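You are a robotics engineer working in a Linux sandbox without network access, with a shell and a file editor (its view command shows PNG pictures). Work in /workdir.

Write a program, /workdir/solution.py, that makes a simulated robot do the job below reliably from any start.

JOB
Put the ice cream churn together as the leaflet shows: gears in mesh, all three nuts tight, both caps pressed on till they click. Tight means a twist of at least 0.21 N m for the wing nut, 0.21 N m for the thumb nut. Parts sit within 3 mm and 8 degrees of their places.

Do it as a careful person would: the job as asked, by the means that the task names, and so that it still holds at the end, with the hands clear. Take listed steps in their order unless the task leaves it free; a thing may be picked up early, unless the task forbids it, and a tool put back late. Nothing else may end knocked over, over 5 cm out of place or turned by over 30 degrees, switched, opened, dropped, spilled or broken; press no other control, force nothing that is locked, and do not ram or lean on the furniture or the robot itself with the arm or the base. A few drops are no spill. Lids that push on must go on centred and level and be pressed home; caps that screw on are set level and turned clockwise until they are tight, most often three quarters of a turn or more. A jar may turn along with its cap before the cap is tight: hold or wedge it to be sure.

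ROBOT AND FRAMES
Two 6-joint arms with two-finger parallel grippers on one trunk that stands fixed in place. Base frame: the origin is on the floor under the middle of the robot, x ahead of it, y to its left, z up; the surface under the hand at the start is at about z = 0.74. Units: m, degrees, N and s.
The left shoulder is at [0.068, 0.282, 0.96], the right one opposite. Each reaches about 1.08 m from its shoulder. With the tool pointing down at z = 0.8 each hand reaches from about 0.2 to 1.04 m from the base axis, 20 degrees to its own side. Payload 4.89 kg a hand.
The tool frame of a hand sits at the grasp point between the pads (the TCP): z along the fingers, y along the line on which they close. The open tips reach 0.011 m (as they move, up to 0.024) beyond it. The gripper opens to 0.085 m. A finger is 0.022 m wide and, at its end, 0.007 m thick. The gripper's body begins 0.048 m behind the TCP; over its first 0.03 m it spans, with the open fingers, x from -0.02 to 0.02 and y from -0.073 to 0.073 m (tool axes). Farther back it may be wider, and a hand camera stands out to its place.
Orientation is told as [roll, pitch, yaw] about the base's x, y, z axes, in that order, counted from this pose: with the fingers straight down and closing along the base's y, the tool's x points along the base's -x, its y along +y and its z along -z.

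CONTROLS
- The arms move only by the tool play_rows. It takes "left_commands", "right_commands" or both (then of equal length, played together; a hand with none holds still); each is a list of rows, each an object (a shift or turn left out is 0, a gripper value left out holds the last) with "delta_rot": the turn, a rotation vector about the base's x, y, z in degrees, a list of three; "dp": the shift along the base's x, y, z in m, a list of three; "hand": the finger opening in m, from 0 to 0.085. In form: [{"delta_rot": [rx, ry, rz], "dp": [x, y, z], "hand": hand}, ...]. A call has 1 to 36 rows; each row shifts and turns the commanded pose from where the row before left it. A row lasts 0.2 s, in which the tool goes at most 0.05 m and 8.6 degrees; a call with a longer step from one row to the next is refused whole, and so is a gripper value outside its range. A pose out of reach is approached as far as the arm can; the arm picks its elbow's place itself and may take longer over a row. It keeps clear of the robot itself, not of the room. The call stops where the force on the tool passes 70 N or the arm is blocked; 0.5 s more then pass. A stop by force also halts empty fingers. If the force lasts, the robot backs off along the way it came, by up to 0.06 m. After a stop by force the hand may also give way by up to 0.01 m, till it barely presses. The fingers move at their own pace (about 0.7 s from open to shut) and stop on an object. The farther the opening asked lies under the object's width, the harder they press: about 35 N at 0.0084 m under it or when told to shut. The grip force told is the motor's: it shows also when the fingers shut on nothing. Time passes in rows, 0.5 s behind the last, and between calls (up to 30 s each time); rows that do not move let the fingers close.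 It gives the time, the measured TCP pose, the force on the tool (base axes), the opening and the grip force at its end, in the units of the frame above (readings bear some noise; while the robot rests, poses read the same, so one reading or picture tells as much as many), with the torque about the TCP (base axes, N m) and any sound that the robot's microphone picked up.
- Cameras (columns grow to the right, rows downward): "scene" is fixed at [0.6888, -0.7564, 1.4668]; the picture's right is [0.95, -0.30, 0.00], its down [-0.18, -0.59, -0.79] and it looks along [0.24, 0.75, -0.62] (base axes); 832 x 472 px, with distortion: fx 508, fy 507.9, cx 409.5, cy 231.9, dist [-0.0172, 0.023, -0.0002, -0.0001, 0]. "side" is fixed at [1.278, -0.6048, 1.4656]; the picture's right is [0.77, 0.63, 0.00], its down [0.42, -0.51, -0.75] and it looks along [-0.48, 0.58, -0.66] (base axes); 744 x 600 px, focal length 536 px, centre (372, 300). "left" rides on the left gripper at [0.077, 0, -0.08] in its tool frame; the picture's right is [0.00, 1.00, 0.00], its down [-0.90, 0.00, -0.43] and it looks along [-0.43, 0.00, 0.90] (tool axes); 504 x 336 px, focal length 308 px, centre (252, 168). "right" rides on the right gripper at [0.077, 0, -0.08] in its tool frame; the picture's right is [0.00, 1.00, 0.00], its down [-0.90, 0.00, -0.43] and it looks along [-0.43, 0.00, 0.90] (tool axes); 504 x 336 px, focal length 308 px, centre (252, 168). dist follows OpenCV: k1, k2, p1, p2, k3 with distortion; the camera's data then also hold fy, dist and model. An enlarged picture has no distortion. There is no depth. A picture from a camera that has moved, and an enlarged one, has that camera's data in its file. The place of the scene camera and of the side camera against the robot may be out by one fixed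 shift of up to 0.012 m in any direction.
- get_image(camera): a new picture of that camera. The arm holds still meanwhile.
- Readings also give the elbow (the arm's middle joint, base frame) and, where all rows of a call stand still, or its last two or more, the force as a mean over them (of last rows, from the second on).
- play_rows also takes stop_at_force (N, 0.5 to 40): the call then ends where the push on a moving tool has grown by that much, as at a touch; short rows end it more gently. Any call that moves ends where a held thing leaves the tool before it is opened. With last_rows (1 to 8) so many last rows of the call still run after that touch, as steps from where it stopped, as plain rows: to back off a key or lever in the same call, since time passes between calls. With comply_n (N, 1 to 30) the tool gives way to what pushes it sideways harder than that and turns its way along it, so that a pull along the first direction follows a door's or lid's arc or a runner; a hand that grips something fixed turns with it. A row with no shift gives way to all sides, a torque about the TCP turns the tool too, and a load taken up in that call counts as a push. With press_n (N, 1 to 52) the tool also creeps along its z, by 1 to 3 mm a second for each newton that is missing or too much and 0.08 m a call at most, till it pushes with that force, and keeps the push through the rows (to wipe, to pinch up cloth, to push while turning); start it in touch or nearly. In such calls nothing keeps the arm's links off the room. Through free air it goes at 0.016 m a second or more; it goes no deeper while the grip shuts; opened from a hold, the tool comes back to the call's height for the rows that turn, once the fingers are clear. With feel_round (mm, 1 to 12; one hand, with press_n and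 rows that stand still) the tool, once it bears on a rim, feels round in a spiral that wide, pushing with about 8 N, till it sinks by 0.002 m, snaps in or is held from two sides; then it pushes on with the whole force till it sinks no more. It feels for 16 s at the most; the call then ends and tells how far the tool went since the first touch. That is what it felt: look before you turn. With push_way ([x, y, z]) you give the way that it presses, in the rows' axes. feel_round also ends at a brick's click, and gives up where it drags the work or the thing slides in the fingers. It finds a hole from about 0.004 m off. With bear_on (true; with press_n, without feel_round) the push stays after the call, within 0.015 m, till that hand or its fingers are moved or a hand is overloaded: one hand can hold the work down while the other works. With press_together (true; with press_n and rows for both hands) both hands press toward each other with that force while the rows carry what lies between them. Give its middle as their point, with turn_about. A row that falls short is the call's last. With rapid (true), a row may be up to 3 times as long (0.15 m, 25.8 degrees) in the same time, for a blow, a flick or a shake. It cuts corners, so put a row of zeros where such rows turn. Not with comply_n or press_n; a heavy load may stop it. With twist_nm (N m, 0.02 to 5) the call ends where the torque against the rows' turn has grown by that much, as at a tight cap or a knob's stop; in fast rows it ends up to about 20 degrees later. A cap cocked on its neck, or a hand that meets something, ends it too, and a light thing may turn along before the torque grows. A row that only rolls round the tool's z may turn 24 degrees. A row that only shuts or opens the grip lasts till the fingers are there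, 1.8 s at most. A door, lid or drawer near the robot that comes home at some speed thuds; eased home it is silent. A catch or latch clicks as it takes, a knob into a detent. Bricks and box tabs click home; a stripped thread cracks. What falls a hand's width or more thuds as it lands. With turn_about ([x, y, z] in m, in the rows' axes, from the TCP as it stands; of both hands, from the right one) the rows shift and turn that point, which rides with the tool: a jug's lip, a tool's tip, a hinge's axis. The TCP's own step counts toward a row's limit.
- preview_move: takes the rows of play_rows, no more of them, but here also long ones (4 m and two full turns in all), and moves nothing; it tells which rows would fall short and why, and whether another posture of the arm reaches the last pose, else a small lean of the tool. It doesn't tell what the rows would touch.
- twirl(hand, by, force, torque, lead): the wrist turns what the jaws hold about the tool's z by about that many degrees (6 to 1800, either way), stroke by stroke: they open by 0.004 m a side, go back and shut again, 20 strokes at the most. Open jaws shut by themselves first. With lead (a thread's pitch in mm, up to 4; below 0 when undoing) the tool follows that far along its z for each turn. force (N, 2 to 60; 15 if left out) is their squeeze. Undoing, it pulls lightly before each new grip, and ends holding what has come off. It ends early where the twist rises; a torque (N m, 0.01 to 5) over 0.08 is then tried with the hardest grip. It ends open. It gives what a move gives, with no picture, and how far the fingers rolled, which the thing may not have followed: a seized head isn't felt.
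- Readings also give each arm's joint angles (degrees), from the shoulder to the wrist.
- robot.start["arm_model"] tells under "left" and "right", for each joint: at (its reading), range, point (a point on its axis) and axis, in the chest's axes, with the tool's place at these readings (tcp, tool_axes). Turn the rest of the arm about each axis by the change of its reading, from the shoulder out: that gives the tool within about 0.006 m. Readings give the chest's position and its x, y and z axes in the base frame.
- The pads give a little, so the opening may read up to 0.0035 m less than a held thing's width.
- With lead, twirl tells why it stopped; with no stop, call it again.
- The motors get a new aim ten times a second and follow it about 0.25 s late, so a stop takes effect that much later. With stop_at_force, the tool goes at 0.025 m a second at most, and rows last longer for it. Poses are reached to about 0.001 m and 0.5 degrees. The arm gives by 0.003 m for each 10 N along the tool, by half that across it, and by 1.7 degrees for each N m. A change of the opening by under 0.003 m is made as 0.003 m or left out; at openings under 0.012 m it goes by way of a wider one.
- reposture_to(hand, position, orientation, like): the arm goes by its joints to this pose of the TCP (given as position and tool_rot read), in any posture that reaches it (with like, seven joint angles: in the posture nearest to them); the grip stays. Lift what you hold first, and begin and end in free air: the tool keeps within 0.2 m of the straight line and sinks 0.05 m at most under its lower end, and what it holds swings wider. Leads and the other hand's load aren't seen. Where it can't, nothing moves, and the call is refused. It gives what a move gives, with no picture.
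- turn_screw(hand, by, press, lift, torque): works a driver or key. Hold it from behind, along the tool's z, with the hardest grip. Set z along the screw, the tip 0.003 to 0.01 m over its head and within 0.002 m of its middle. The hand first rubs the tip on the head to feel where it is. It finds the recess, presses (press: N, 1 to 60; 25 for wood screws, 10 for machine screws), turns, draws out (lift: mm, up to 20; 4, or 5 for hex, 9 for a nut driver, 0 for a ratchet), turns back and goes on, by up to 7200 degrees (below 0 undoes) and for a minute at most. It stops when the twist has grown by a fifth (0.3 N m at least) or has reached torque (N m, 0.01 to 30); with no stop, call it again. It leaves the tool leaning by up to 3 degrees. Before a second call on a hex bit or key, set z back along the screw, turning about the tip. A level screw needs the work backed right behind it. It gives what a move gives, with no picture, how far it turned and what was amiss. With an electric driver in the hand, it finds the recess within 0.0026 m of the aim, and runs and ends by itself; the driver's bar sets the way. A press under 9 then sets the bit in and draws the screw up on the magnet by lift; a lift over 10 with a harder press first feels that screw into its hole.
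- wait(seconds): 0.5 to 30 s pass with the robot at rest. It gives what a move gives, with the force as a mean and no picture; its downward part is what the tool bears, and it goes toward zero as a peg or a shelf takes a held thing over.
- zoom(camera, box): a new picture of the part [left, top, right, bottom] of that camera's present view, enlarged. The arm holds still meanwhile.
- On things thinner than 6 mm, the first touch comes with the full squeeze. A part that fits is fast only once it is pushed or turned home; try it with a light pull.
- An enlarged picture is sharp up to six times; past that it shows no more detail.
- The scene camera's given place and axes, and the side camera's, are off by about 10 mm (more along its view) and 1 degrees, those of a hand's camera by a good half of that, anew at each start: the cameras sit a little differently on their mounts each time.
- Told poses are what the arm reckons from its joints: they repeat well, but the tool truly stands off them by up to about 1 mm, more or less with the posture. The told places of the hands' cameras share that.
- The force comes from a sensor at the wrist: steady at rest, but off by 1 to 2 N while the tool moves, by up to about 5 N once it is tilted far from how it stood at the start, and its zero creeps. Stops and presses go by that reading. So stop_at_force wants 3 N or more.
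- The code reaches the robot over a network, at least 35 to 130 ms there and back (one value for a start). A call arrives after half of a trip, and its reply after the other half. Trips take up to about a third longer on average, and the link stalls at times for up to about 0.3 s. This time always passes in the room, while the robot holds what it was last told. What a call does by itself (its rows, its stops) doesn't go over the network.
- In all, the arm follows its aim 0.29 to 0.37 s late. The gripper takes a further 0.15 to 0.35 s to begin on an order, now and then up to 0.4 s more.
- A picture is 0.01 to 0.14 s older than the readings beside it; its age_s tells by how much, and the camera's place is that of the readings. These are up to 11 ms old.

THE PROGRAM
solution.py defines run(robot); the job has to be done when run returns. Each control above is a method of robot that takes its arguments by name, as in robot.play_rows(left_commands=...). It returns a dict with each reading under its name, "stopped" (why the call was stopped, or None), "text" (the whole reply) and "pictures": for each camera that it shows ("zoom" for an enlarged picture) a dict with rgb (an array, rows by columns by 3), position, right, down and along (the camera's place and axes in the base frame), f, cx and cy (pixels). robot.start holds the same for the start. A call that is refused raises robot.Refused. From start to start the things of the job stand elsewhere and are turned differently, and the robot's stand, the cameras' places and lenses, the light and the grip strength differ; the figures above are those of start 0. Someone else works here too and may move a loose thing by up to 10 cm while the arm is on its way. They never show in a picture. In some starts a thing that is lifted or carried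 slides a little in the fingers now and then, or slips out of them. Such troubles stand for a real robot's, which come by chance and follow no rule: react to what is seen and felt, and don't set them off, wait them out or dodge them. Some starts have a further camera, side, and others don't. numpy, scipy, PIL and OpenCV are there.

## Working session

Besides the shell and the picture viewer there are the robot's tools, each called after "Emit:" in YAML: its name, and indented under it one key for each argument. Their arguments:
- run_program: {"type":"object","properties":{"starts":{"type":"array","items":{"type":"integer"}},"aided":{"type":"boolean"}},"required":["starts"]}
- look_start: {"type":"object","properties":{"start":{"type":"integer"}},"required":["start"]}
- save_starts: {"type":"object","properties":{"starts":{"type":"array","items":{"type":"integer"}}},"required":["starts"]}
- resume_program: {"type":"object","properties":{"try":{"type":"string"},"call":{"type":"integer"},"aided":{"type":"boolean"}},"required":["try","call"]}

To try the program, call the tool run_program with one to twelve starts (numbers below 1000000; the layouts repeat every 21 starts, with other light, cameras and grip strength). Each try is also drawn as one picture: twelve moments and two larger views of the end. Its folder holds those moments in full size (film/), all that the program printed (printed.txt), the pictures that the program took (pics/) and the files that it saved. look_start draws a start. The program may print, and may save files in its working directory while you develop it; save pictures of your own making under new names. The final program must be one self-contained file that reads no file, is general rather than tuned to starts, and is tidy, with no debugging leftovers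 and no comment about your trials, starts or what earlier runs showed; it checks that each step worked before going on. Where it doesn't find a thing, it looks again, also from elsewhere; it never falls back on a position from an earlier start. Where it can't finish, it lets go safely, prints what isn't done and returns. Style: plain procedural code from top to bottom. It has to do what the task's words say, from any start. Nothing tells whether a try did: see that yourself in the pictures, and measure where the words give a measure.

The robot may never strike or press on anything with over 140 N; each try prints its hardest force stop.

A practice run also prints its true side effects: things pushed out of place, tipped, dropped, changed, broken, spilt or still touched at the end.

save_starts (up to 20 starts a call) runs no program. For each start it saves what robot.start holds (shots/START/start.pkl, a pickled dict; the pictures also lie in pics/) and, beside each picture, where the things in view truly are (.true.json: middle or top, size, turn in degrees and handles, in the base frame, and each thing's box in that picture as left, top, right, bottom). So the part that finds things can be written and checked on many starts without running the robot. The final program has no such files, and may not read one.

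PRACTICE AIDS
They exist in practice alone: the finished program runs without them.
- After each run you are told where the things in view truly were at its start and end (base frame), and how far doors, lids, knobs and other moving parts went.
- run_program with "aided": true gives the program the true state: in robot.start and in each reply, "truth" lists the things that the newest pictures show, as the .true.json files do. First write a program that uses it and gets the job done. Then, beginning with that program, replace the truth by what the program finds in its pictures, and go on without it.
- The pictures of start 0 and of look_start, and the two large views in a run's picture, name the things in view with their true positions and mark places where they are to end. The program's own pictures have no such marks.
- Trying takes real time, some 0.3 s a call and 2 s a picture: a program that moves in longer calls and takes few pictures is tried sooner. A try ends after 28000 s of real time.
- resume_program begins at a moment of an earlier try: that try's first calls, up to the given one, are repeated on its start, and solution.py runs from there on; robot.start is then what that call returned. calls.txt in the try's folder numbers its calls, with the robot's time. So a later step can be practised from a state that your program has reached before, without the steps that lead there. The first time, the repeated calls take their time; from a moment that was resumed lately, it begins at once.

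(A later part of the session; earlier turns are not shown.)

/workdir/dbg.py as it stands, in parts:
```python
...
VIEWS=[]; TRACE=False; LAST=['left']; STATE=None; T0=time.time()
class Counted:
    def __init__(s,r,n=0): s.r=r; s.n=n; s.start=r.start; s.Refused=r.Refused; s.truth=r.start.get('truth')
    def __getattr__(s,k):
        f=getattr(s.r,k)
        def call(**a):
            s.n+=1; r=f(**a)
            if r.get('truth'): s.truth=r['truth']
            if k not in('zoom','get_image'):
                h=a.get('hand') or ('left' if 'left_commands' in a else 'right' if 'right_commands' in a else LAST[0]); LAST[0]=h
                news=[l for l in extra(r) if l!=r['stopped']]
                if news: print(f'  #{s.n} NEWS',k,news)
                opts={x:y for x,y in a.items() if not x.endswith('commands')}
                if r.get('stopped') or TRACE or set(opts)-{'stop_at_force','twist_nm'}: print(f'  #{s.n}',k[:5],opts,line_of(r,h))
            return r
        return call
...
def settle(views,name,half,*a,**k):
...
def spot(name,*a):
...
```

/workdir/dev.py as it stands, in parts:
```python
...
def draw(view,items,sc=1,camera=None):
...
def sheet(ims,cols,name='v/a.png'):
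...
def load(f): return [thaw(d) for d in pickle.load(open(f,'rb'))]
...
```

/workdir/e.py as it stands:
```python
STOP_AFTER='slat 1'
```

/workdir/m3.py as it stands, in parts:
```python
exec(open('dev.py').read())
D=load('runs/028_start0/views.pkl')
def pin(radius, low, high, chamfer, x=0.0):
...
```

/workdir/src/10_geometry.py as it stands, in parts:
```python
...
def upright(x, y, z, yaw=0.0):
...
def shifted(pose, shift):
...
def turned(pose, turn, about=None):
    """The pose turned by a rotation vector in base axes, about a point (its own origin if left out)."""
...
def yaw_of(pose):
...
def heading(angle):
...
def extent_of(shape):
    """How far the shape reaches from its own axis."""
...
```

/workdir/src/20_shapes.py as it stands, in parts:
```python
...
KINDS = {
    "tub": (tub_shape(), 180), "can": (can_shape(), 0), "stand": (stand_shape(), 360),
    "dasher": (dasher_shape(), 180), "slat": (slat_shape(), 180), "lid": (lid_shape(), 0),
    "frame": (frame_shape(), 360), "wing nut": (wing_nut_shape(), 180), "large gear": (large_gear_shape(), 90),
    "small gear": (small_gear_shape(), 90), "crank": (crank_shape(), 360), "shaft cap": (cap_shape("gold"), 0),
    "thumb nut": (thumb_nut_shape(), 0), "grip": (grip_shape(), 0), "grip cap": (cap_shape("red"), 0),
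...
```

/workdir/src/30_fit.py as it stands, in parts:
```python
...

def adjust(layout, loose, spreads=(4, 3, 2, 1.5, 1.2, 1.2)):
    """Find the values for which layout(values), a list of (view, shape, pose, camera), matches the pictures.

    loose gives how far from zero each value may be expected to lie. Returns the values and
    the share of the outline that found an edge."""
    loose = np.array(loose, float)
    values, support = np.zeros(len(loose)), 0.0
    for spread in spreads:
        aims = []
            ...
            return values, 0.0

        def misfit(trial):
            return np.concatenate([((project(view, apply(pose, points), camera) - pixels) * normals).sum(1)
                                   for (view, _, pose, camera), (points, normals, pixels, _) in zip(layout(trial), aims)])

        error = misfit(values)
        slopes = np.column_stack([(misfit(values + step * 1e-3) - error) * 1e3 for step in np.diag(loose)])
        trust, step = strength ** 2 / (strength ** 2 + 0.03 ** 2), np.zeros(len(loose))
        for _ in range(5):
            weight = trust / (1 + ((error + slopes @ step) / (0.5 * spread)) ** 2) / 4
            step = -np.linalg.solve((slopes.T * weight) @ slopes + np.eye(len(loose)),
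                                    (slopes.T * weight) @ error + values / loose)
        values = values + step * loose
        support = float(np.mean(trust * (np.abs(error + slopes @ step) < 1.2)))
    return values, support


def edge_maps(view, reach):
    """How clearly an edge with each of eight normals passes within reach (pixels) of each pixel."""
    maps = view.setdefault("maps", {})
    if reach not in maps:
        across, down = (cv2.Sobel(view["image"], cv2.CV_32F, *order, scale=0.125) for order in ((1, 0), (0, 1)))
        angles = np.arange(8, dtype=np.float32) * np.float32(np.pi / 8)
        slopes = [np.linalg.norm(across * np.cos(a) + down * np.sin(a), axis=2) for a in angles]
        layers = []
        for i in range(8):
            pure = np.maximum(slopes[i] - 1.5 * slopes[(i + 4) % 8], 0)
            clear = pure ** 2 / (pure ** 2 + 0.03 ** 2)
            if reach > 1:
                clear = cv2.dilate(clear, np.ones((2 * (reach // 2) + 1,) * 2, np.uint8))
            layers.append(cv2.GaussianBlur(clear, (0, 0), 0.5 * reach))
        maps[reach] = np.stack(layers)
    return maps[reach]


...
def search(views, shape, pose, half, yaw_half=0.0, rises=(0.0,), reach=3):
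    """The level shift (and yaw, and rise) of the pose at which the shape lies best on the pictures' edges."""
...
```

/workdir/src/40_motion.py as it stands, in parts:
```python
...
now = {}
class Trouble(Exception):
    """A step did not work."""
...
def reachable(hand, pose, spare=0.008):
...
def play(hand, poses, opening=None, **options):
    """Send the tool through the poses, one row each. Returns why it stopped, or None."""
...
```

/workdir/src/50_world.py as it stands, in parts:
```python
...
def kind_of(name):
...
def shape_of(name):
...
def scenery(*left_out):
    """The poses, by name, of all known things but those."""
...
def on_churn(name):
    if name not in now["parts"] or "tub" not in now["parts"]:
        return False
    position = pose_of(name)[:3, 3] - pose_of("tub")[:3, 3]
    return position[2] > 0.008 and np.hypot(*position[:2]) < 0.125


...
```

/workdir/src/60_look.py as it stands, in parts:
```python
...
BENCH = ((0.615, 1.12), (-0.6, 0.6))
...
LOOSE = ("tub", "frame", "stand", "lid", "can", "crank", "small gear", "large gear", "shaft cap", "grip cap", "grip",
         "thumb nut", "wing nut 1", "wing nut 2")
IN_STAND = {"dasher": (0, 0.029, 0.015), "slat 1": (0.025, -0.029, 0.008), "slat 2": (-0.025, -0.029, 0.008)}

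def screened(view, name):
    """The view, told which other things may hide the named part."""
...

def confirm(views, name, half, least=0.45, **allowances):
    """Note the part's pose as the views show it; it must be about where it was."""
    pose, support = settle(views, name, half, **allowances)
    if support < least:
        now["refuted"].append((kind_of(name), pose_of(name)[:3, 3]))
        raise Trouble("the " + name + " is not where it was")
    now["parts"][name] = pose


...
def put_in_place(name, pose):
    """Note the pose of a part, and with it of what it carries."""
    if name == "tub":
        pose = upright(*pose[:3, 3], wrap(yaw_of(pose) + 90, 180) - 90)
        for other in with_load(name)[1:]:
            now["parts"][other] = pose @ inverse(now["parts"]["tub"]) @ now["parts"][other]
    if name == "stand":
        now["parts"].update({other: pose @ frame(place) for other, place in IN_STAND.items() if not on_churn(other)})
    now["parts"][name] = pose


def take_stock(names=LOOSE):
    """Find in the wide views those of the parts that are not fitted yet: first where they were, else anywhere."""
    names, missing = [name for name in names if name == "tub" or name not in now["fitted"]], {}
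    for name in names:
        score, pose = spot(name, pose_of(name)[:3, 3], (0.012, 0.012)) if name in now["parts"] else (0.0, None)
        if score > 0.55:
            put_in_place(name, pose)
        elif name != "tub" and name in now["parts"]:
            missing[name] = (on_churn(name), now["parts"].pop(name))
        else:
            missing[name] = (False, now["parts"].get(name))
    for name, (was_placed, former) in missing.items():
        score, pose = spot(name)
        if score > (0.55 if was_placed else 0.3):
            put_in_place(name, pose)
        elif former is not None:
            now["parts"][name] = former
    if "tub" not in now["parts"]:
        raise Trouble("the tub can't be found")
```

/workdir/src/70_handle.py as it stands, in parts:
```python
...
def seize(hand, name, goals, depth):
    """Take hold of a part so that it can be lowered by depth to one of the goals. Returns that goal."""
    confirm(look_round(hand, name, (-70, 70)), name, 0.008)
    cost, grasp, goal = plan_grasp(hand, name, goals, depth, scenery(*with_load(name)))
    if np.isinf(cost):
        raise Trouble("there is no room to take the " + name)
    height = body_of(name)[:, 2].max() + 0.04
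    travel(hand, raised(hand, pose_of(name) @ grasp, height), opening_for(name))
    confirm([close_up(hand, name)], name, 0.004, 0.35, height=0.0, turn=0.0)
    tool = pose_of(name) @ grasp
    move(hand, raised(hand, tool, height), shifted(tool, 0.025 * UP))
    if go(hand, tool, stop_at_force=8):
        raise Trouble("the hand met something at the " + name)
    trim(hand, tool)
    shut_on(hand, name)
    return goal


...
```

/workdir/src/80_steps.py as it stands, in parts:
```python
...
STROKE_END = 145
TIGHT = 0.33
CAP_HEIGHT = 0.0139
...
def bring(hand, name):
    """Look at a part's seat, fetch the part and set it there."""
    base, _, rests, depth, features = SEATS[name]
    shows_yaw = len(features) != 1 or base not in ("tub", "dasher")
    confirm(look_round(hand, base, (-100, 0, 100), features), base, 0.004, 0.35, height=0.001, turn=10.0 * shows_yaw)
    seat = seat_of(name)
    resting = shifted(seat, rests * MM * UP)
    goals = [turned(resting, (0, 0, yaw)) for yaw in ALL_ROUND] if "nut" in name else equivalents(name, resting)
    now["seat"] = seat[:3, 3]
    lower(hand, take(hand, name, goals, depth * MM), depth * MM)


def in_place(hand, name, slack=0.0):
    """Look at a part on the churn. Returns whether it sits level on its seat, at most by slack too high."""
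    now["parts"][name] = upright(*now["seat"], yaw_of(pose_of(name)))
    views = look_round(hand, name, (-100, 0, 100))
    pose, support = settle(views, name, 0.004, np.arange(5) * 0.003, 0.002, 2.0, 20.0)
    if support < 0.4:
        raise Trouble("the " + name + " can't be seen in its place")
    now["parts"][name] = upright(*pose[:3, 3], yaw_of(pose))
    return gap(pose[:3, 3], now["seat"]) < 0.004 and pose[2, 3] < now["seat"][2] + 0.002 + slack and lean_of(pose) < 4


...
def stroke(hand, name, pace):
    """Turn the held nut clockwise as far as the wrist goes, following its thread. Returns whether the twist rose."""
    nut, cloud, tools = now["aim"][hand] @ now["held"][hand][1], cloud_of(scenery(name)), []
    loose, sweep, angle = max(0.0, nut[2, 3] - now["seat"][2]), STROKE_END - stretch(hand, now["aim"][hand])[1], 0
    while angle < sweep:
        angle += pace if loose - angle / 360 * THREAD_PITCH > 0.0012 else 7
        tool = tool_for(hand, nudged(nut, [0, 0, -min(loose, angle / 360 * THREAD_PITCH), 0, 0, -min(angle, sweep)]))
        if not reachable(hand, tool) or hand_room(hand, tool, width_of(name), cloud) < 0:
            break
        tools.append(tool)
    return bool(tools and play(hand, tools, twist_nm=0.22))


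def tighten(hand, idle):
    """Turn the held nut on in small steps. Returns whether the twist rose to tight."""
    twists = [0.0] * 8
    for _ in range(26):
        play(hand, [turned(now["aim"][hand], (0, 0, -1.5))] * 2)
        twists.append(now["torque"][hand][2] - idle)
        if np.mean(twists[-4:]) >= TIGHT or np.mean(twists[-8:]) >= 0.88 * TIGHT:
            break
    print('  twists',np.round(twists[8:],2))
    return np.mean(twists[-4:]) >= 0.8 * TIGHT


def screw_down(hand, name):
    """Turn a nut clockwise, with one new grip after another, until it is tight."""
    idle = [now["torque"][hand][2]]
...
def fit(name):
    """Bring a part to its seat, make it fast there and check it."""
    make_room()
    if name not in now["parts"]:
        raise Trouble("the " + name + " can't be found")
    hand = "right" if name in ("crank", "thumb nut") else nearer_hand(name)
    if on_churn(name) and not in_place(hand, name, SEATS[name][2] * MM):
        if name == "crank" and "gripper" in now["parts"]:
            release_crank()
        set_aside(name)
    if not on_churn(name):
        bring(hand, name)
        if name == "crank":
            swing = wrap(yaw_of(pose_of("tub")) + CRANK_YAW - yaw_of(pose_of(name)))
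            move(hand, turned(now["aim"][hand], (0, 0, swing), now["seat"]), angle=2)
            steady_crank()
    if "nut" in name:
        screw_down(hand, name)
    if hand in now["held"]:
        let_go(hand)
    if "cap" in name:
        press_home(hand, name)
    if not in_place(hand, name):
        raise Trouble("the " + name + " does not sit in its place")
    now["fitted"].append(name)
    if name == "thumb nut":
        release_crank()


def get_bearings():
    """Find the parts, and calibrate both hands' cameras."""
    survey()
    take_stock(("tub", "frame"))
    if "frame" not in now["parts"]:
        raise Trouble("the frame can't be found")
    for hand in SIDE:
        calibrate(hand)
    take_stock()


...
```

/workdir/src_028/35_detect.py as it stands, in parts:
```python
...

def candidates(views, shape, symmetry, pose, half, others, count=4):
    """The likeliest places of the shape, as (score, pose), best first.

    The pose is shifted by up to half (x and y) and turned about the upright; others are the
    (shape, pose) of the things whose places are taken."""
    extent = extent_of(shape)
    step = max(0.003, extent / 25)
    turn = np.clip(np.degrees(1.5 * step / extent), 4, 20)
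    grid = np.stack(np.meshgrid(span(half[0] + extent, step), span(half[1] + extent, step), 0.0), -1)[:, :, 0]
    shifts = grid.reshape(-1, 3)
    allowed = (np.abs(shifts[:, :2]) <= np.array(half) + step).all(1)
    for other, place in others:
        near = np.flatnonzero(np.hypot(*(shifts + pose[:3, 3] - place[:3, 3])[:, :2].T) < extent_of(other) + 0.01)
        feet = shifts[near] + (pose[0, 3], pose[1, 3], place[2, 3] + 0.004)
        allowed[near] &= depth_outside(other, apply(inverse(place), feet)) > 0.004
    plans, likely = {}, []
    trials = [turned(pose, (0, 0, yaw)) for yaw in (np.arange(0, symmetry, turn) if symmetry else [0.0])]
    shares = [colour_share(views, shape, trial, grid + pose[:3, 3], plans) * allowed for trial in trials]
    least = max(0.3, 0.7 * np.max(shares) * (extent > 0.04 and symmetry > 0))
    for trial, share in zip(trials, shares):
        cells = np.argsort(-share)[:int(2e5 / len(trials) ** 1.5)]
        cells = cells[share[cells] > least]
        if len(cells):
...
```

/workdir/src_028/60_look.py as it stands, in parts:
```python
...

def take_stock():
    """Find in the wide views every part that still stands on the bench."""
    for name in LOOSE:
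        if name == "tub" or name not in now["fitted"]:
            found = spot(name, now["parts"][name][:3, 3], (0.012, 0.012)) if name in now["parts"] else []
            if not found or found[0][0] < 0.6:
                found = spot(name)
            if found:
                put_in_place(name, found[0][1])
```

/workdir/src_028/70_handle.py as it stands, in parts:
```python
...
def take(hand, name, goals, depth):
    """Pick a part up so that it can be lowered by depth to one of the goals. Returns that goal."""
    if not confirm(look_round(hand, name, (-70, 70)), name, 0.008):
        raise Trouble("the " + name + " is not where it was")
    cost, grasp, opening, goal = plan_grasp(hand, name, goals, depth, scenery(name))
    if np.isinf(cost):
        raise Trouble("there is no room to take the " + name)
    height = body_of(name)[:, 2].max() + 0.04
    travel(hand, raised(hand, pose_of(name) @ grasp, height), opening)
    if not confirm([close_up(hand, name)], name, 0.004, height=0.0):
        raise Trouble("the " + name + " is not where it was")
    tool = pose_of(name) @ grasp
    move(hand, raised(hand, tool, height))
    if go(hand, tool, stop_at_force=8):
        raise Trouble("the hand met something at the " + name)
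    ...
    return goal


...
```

```bash
cd /workdir; grep -v "^   truth\|spot" runs/029_start1/printed.txt | cut -c1-170 | head -70; grep -h "CHECK found\|calib\|Trouble" runs/029_start[23]/printed.txt; grep -h spot runs/029_start[23]/printed.txt | tr '\n' ';' | sed 's/ *spot//g'
```

```text
  #38 play_ {'stop_at_force': 4} l 68.0 [0.7244, 0.0835, 0.7734] [-0.1, 0.5, 0.2] F [0.1, -0.4, 0.8] T [0.06, 0.01, 0.01] op 0.0 20.3 the force
  calib left [ 3.8 -1.3 -7.4] yaw -0.6 lean [ 0.8 -0.6] table 739.75 seen 737.38
  #58 play_ {'stop_at_force': 4} r 109.6 [0.6755, -0.0784, 0.7743] [-0.2, -0.1, 0.0] F [-0.6, 1.0, 0.5] T [-0.17, -0.05, -0.01] op 0.0 18.8 the force
  calib right [-5.3  1.4  8.9] yaw 0.0 lean [ 0.  -0.1] table 740.65 seen 739.54
CHECK found call 58 t 109.6 real 201
  #62 settle2 frame 0.86 [700.2   2.7 740.9] yaw -107.4 lean [0. 0.] moved [1.1 0.4 0.7] -0.1
  #64 settle1 frame 0.91 [699.9   2.6 740.9] yaw -107.4 lean [0. 0.] moved [-0.3 -0.2  0. ] 0.0
  #69 slide frame 0.83 [-0.33  0.05 -0.04] [ 0.06 -0.4  -0.02] op 0.04
   TRUTH take frame off [ 0.3 -0.1 -1.1] tilt 0 yaw -107.0 est [699.7   3.1 740.9] yaw -107.6 lean [ 0. -0.]
  #70 took frame right tilt 0 roll -49 op 0.04 N 26.9
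  #72 slide frame 0.89 [-0.69 -0.05 -0.02] [ 0.12 -0.72 -0.07] op 0.04
   TRUTH regard frame off [-0.2 -0.9 -1.4] tilt 0 yaw 90.0 est [ 784.2 -325.2  762.2] yaw 90.3 lean [-0.3 -0.1]
  #76 play_ {'stop_at_force': 4} r 169.2 [0.785, -0.3255, 0.7653] [-0.2, 0.1, -90.0] F [0.0, 0.5, -2.0] T [-0.11, -0.01, 0.01] op 0.04 26.9 the force
  pecked frame [-0.4 -0.5  0.2] yaw -0.2 lean [ 0.  -0.3] calls 4
  #82 settle2 tub 0.77 [905.4  39.5 739.7] yaw -90.9 lean [0. 0.] moved [ 0.1 -0.4 -0.5] -0.2
  #85 settle1 tub 0.69 [905.7  39.7 739.7] yaw -90.9 lean [0. 0.] moved [0.3 0.2 0. ] 0.0
  #96 settle2 tub 0.74 [721.8   8.6 739.4] yaw -90.6 lean [0. 0.] moved [ 0.4 -0.8  1.9] 0.0
  #102 settle3 tub 0.77 [721.8   8.4 739.5] yaw -90.6 lean [0. 0.] moved [ 0.  -0.2  0.1] -0.1
  #106 settle2 can 0.80 [925.6 257.1 739.6] yaw 0.0 lean [0. 0.] moved [-0.5  0.7 -0.6] 0.0
  #108 settle1 can 0.77 [925.8 257.4 739.6] yaw 0.0 lean [0. 0.] moved [0.3 0.2 0. ] 0.0
  #115 slide can 0.79 [-0.1  -0.1  -0.24] [0.02 0.13 0.  ] op 0.0044
   TRUTH take can off [-0.2  0.4  0.4] tilt 0 yaw -84.0 est [927.  257.6 739.6] yaw 0.0 lean [-0.  0.]
  #116 took can left tilt 0 roll -5 op 0.0044 N 24.4
  #118 slide can 0.82 [ 0.13 -0.2  -0.33] [ 0.08  0.07 -0.  ] op 0.0044
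   TRUTH regard can off [-0.1 -0.5  0.1] tilt 0 yaw -115.0 est [722.1   8.7 885.9] yaw -30.8 lean [ 0.1 -0.2]
  #120 play_ {'stop_at_force': 4} l 262.2 [0.6968, -0.0307, 0.874] [0.4, -0.4, -31.0] F [-0.2, -0.1, -1.8] T [-0.05, 0.03, 0.0] op 0.0044 24.5 the force
  pecked can [ 0.1 -0.   0.2] yaw -0.1 lean [ 0.2 -0.1] calls 2
  #128 settle3 can 0.83 [720.5   7.7 752. ] yaw -30.7 lean [-0.   0.2] moved [-1.3 -0.7  0. ] -0.0
  fitted can [ 0.7 -1.3 12.5] yaw 59.9 lean [0. 0.]
   TRUTH fitted can off [1.4 0.4 0. ] tilt 0 yaw -115.0 est [720.5   7.7 752. ] yaw -30.7 lean [0. 0.]
CHECK can call 128 t 276.8 real 337
  #134 settle3 can 0.77 [720.9   7.9 752.2] yaw -30.7 lean [0. 0.] moved [0.3 0.2 0.2] 0.0
  #138 settle2 dasher 0.79 [952.7 404.2 755.1] yaw -87.9 lean [0. 0.] moved [ 1.7  0.8 -0.1] 0.2
  #140 settle1 dasher 0.80 [952.9 404.2 755.1] yaw -87.9 lean [0. 0.] moved [0.2 0.  0. ] 0.0
  #144 slide dasher 0.81 [-0.16  0.13 -0.21] [0.08 0.23 0.01] op 0.01
   TRUTH take dasher off [0.2 0.5 0.3] tilt 0 yaw -88.0 est [952.8 404.5 755.1] yaw -87.9 lean [0. 0.]
  #145 took dasher left tilt 0 roll 21 op 0.01 N 26.7
  #147 slide dasher 0.80 [ 0.45  0.27 -0.7 ] [ 0.11 -0.14  0.11] op 0.01
   TRUTH regard dasher off [ 1.2  1.  -0.9] tilt 0 yaw -91.0 est [720.9   8.3 885.3] yaw -90.6 lean [ 0.2 -0.1]
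  #149 play_ {'stop_at_force': 4} l 317.6 [0.7212, 0.0077, 0.8925] [0.3, -0.1, -15.8] F [0.1, -0.4, 0.4] T [0.04, -0.01, 0.01] op 0.01 27.0 the force
  pecked dasher [-0.2  0.7  0.9] yaw 0.1 lean [0.1 0.2] calls 2
  #157 settle3 dasher 0.78 [720.8   8.  757.3] yaw -90.9 lean [-0.1  0.2] moved [-0.   0.1  1.1] -0.3
  fitted dasher [ 0.4 -1.  17.8] yaw -0.3 lean [0. 0.]
   TRUTH fitted dasher off [ 1.2  1.  -0.9] tilt 0 yaw -91.0 est [720.8   8.  757.3] yaw -90.9 lean [0. 0.]
CHECK dasher call 157 t 332.3 real 376
  #163 settle3 dasher 0.76 [720.8   8.2 757.2] yaw -90.9 lean [0. 0.] moved [ 0.   0.2 -0.1] -0.0
  #167 settle2 slat 1 0.40 [893.8 377.4 748.2] yaw -88.1 lean [0. 0.] moved [-0.1  0.9  0. ] -0.0
Trouble: the slat 1 is not where it was
  #196 settle3 dasher 0.76 [721.    8.1 757.5] yaw -90.9 lean [0. 0.] moved [-0.5 -0.9 -0.4] -0.1
  #200 settle2 slat 1 0.40 [893.5 376.6 748.2] yaw -88.4 lean [0. 0.] moved [-0.2 -0.2  0. ] -0.4
Trouble: the slat 1 is not where it was
  #229 settle3 dasher 0.76 [721.1   8.1 757. ] yaw -90.8 lean [0. 0.] moved [ 0.1 -0.2 -0.5] 0.1
  #233 settle2 slat 1 0.43 [893.7 377.1 748. ] yaw -88.6 lean [0. 0.] moved [-0.8 -0.1 -0.2] -0.6
Trouble: the slat 1 is not where it was
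  #262 settle3 dasher 0.76 [721.1   8.  757.1] yaw -90.8 lean [0. 0.] moved [0.5 0.5 0.1] 0.2
  #266 settle2 slat 1 0.40 [893.6 377.5 748.1] yaw -88.2 lean [0. 0.] moved [-0.8  0.6 -0.1] -0.2
Trouble: the slat 1 is not where it was
  #295 settle3 dasher 0.75 [721.2   8.  757.4] yaw -90.9 lean [0. 0.] moved [-0.2 -0.   0.2] -0.2
  #299 settle2 slat 1 0.52 [893.7 377.3 748.3] yaw -88.8 lean [0. 0.] moved [-0.7  0.2  0.1] -0.8
  #301 settle1 slat 1 0.59 [893.4 377.2 748.3] yaw -88.8 lean [0. 0.] moved [-0.3 -0.2  0. ] 0.0
  #308 slide slat 1 0.83 [0.09 0.03 0.12] [-0.    0.11  0.  ] op 0.0059
   TRUTH take slat 1 off [ 1.1  1.7 -0.3] tilt 0 yaw -89.0 est [892.9 376.3 748.3] yaw -89.0 lean [0. 0.]
  #309 took slat 1 left tilt 0 roll -85 op 0.0059 N 25.4
  #311 slide slat 1 0.71 [-0.3   0.09 -0.55] [-0.03  0.01 -0.01] op 0.0059
  SLID slat 1 [-0.5 -0.1  0.7] yaw 0.0 lean [-0.   0.1]
   TRUTH regard slat 1 off [ 0.5 -0.2 -0.6] tilt 0 yaw 90.0 est [721.6 -25.8 841.6] yaw 89.4 lean [ 0. -0.]
  #315 play_ {'stop_at_force': 4} l 654.4 [0.7204, -0.0204, 0.8679] [0.3, 0.1, -91.0] F [0.0, -0.7, 0.1] T [0.08, -0.01, 0.0] op 0.0059 25.6 the force
  pecked slat 1 [ 0.2 -0.3  1.2] yaw -0.2 lean [-0. -0.] calls 4
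  #323 settle3 slat 1 0.69 [720.4 -24.4 770.1] yaw 89.0 lean [-0.1  0.1] moved [-0.3 -0.5  0.2] 0.1
  fitted slat 1 [33.3 -1.6 29.9] yaw 179.5 lean [0. 0.]
  calib left [ 1.8 -1.4  2.7] yaw 0.5 lean [ 0.2 -0.4] table 741.35 seen 740.71
  calib right [-1.2 -0.9 11.3] yaw -0.5 lean [-0.3  0.3] table 740.05 seen 739.25
CHECK found call 61 t 111.8 real 192
  calib left [ 2.5 -4.3 -1.7] yaw 0.2 lean [-0.1 -0.1] table 739.75 seen 738.34
  calib right [1.5 2.7 0.9] yaw -0.3 lean [0.6 0. ] table 740.45 seen 739.78
CHECK found call 59 t 111.0 real 197
 tub 0 0.4 [878, 32, 89]; frame 0 0.47 [713, -29, -80]; tub 2 0.76 [875, 31, 89]; frame 2 0.8 [712, -28, -81]; stand 0 0.81 [936, 422, -98]; lid 0 0.84 [747, 234, 0]; can 0 0.71 [953, 239, 0]; crank 0 0.82 [844, -211, -64]; small gear 0 0.66 [958, -319, 25]; large gear 0 0.81 [952, -216, 56]; shaft cap 0 0.82 [786, -241, 0]; grip cap 0 0.71 [781, -315, 0]; grip 0 0.63 [873, -334, 0]; thumb nut 0 0.76 [834, -136, 0]; wing nut 1 0 0.77 [767, 375, 76]; wing nut 2 0 0.76 [698, 412, 108]; tub 0 0.62 [874, 31, 92]; frame 0 0.7 [698, -1, -78]; tub 2 0.71 [870, 33, 92]; frame 2 0.83 [695, 0, -78]; stand 0 0.75 [973, 366, -95]; lid 0 0.86 [818, 255, 0]; can 0 0.54 [1036, 152, 0]; crank 0 0.76 [853, -206, -74]; small gear 0 0.69 [960, -257, 26]; large gear 0 0.87 [950, -163, 11]; shaft cap 0 0.83 [670, -156, 0]; grip cap 0 0.74 [764, -259, 0]; grip 0 0.63 [849, -386, 0]; thumb nut 0 0.67 [771, -163, 0]; wing nut 1 0 0.7 [722, 325, 61]; wing nut 2 0 0.52 [919, -173, 110];
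```

```bash
cd /workdir; cat > t10.py <<'EOF'
# replay take_stock of a run's first survey
from dev import *
def restore(run,tag='found'):
    n,st=pickle.load(open(f'{run}/state_{tag}.pkl','rb')); now.update(st)
if __name__=='__main__':
    run=sorted(glob.glob(f'runs/{sys.argv[1]}*'))[-1]; D=load(run+'/views.pkl'); restore(run)
    now['views']=[d for d in D if d['tag']=='survey'][:8]; name=sys.argv[2]
    del now['parts'][name]
    others = [(shape_of(other), place) for other, place in scenery(name).items()]
    for view in now["views"]: view.update(screens=others, camera=view["told"] @ now["correction"][view["hand"]])
    C=candidates(now['views'],*KINDS[kind_of(name)],upright(*np.mean(BENCH,1),.74),np.ptp(BENCH,axis=1)/2,others,8)
    for s,p in C: print(round(s,2),(p[:2,3]*1e3).round(),round(yaw_of(p)))
    sheet([draw(v,[(shape_of(name),p) for s,p in C]) for v in now['views']],3)
EOF
python3 t10.py 029_start3 "wing nut 2"
```

```text
0.74 [743. 391.] 93
0.55 [ 918. -159.] 80
0.54 [ 919. -173.] 110
0.5 [ 942. -135.] 172
0.44 [1101. -521.] 114
0.43 [ 927. -146.] 42
0.42 [1078. -539.] 177
0.37 [ 933. -186.] 168
```

View /workdir/v/a.png

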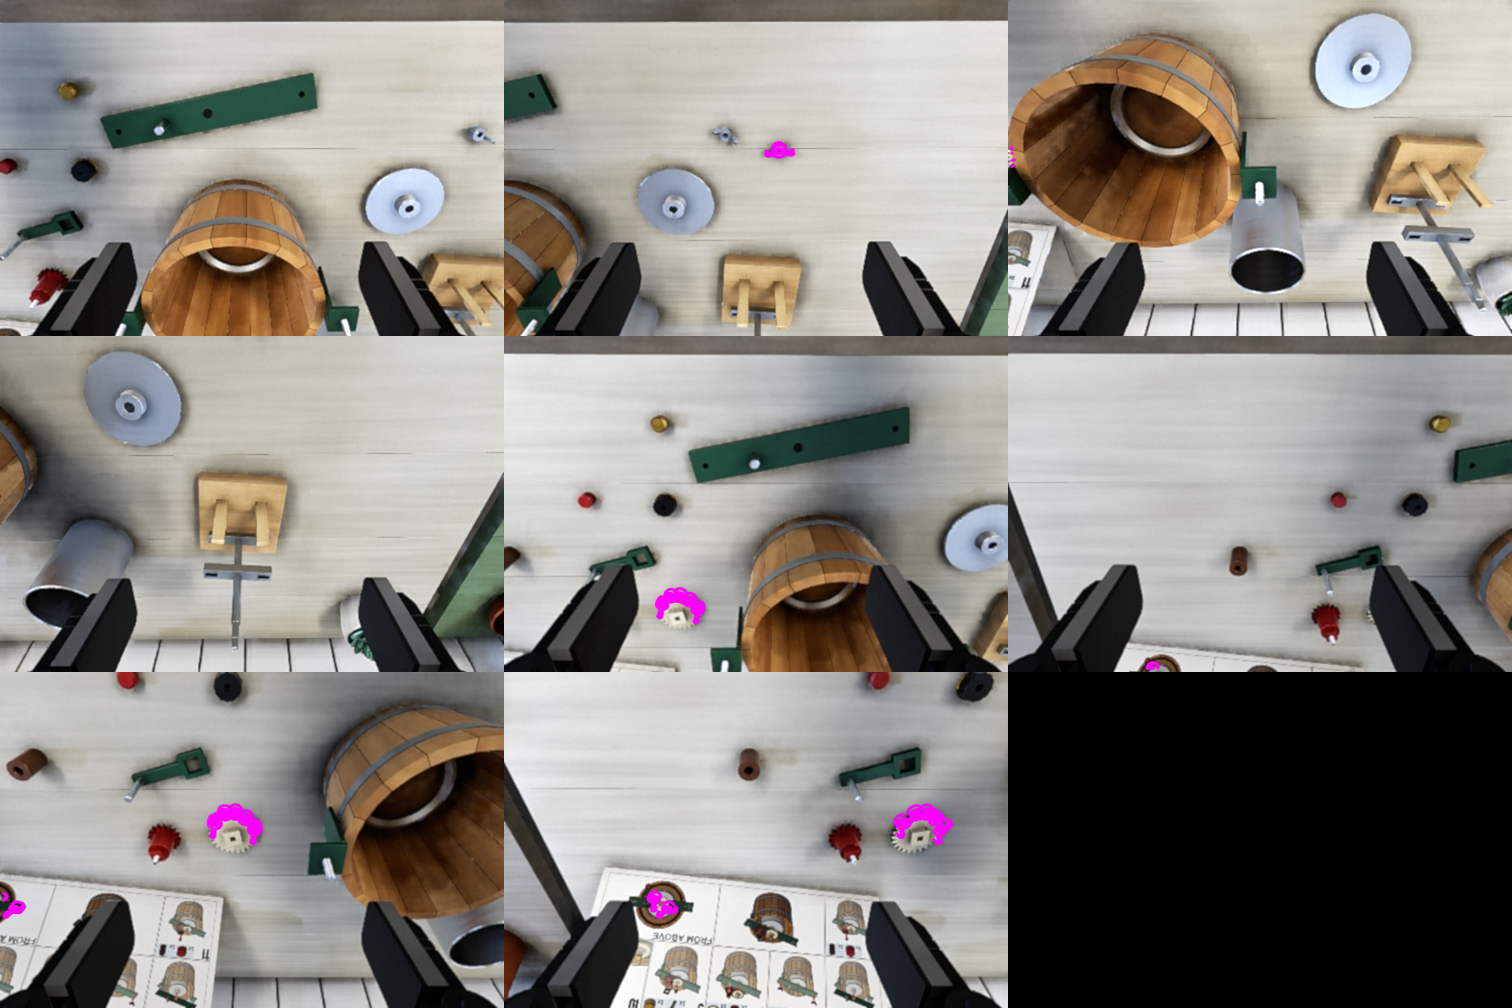

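```bash
cd /workdir; python3 see.py 029_start1 "settle slat,slide slat" 3 1 "0,1,8,9,10,11"
```

```text
(no output)
```

View /workdir/v/a.png

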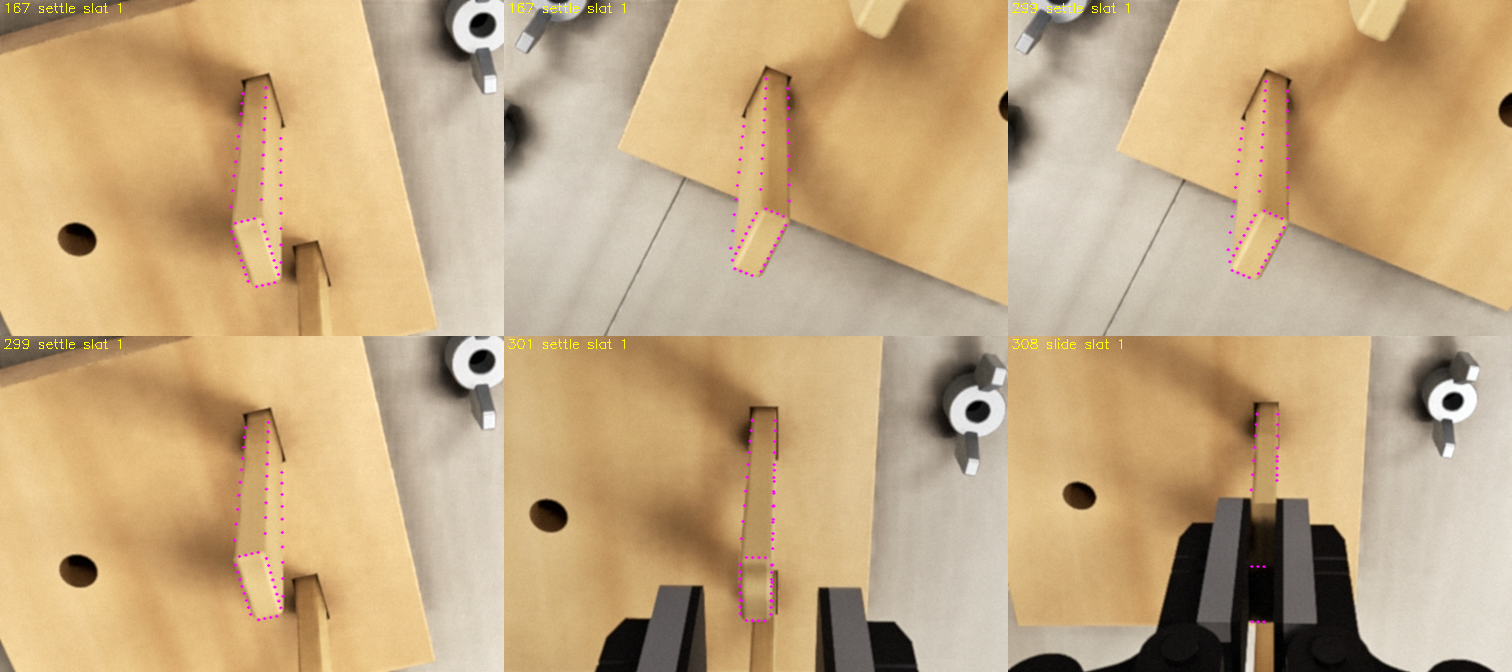

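```bash
cd /workdir; cat > t11.py <<'EOF'
from dev import *
import itertools,collections
src=open('src/30_fit.py').read()
rng=np.random.default_rng(0)
for c in (0.03,0.018):
  exec(src[src.index('def adjust'):src.index('def edge_maps')].replace('0.03 ** 2',f'{c} ** 2'))
  R=collections.defaultdict(lambda:([],[]))
  for run in ['runs/028_start0','runs/029_start1','runs/029_start3']:
    D=load(run+'/views.pkl')
    for (call,tag),g in itertools.groupby(D,key=lambda d:(d['call'],d['tag'])):
        g=list(g)
        if not tag.startswith('settle') or len(g)>3: continue
        n=g[0]['name']; now['parts']=dict(g[0]['parts']); now['held']={}
        if n in('tub','frame') and len(g)==3: continue
        for v in g: screened(v,n)
        p,s=settle(g,n,0.004); R[kind_of(n)][0].append(s)
        now['parts'][n]=shifted(now['parts'][n],0.022*heading(rng.uniform(0,360))); p,s=settle(g,n,0.004); R[kind_of(n)][1].append(s)
  print(c)
  for k,(a,b) in R.items(): print(f'  {k:12} true {min(a):.2f} {np.median(a):.2f}  null {np.median(b):.2f} {max(b):.2f}')
EOF
python3 t11.py
```

```text
0.03
  frame        true 0.76 0.80  null 0.23 0.44
  tub          true 0.74 0.80  null 0.35 0.49
  can          true 0.77 0.90  null 0.25 0.34
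  dasher       true 0.75 0.84  null 0.27 0.34
  slat         true 0.40 0.60  null 0.19 0.36
  lid          true 0.73 0.91  null 0.13 0.16
  wing nut     true 0.55 0.79  null 0.14 0.20
  large gear   true 0.88 0.89  null 0.15 0.17
  small gear   true 0.70 0.72  null 0.18 0.21
  shaft cap    true 0.85 0.88  null 0.14 0.18
  crank        true 0.83 0.86  null 0.23 0.31
  thumb nut    true 0.59 0.59  null 0.15 0.21
  grip         true 0.60 0.65  null 0.16 0.19
  grip cap     true 0.76 0.87  null 0.10 0.16
0.018
  frame        true 0.76 0.80  null 0.20 0.40
  tub          true 0.74 0.80  null 0.34 0.55
  can          true 0.77 0.90  null 0.27 0.38
  dasher       true 0.75 0.84  null 0.28 0.40
  slat         true 0.40 0.60  null 0.16 0.51
  lid          true 0.73 0.91  null 0.16 0.20
  wing nut     true 0.55 0.79  null 0.21 0.37
  large gear   true 0.88 0.89  null 0.16 0.18
  small gear   true 0.70 0.72  null 0.19 0.26
  shaft cap    true 0.85 0.88  null 0.15 0.19
  crank        true 0.83 0.86  null 0.19 0.23
  thumb nut    true 0.59 0.59  null 0.16 0.20
  grip         true 0.60 0.65  null 0.17 0.18
  grip cap     true 0.76 0.87  null 0.06 0.20
```

```bash
cd /workdir; cat > ed.py <<'EOF'
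def sub(p,*pairs):
    s=open(p).read()
    for a,b in pairs:
        assert s.count(a)==1,(p,a,s.count(a)); s=s.replace(a,b)
    open(p,'w').write(s)
def func(p,name,new):
    import re
    s=open(p).read(); a=s.index('def '+name+'('); m=re.search(r'\n\n\n(?=\S)|\Z',s[a:]); b=a+m.start()
    s=s[:a]+new.strip('\n')+(s[b:] if s[b:] else '\n'); open(p,'w').write(s)
EOF
python3 - <<'EOF'
from ed import *
sub('src/35_detect.py',('others, count=4)','others, count=6)'),('extent_of(other) + 0.01)','extent_of(other) + 0.02)'),('feet)) > 0.004','feet)) > 0.009'))
sub('src/60_look.py',('def confirm(views, name, half, least=0.45, **allowances):','def confirm(views, name, half, **allowances):'),('    if support < least:','    if support < SEEN:'),
('IN_STAND = {','SEEN = 0.33\nIN_STAND = {'))
sub('src/70_handle.py',('name, 0.004, 0.35, height','name, 0.004, height'))
sub('src/80_steps.py',('base, 0.004, 0.35, height','base, 0.004, height'),('if support < 0.4:','if support < SEEN:'),('twist_nm=0.22','twist_nm=0.16'),
('TIGHT = 0.33','TIGHT = 0.21'),
('''    take_stock(("tub", "frame"))
    if "frame" not in now["parts"]:
        raise Trouble("the frame can't be found")
''','''    now["parts"].clear()
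    for name in ("tub", "frame"):
        pose = spot(name)[1]
        if pose is None:
            raise Trouble("the " + name + " can't be found")
        put_in_place(name, pose)
'''))
func('src/80_steps.py','tighten','''
def tighten(hand, idle):
    """Turn the held nut on in small steps, till the twist is well over tight or grows no more. Returns whether it is tight."""
    twists = []
    while len(twists) < 26 and reachable(hand, turned(now["aim"][hand], (0, 0, -1.5))):
        play(hand, [turned(now["aim"][hand], (0, 0, -1.5))] * 2)
        twists.append(now["torque"][hand][2] - idle)
        if len(twists) >= 4 and not 0.3 * TIGHT < np.mean(twists[-4:]) < 1.55 * TIGHT:
            break
        if len(twists) >= 16 and np.mean(twists[-8:]) > 1.25 * TIGHT:
            break
    print('  twists',np.round(twists,2),'idle',round(idle,3))
    return len(twists) >= 4 and (np.mean(twists[-4:]) > 1.5 * TIGHT or len(twists) >= 16 and np.mean(twists[-8:]) > 1.08 * TIGHT)
''')
sub('src/60_look.py',('def take_stock(names=LOOSE):','def take_stock():'),('those of the parts that','the parts that'),('[name for name in names if name == "tub"','[name for name in LOOSE if name == "tub"'),
('''    if "tub" not in now["parts"]:
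        raise Trouble("the tub can't be found")
''',''))
sub('src/50_world.py',('''    if name not in now["parts"] or "tub" not in now["parts"]:''','''    if name not in now["parts"]:'''))
sub('src/60_look.py',('''    if name == "tub":
        pose''','''    if name == "tub":
        pose'''))
sub('dbg.py',('class Counted:','''import builtins
LOG=[]
def print(*a):
    if not LOG: LOG.append(open('log.txt','w'))
    builtins.print(*a,file=LOG[0],flush=True)
    if str(a[0]).startswith(('Trouble','Not done','The churn')): builtins.print(*[str(x)[:110] for x in a])
class Counted:'''))
EOF
echo "" > e.py; ./mk.sh e.py
(for i in $(seq 1 40); do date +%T; free -m | sed -n 2p; ps -eo pcpu,rss,cmd --sort=-rss | head -4 | cut -c1-120; sleep 60; done > mon.txt 2>&1 &)
```

```text
(no output)
```

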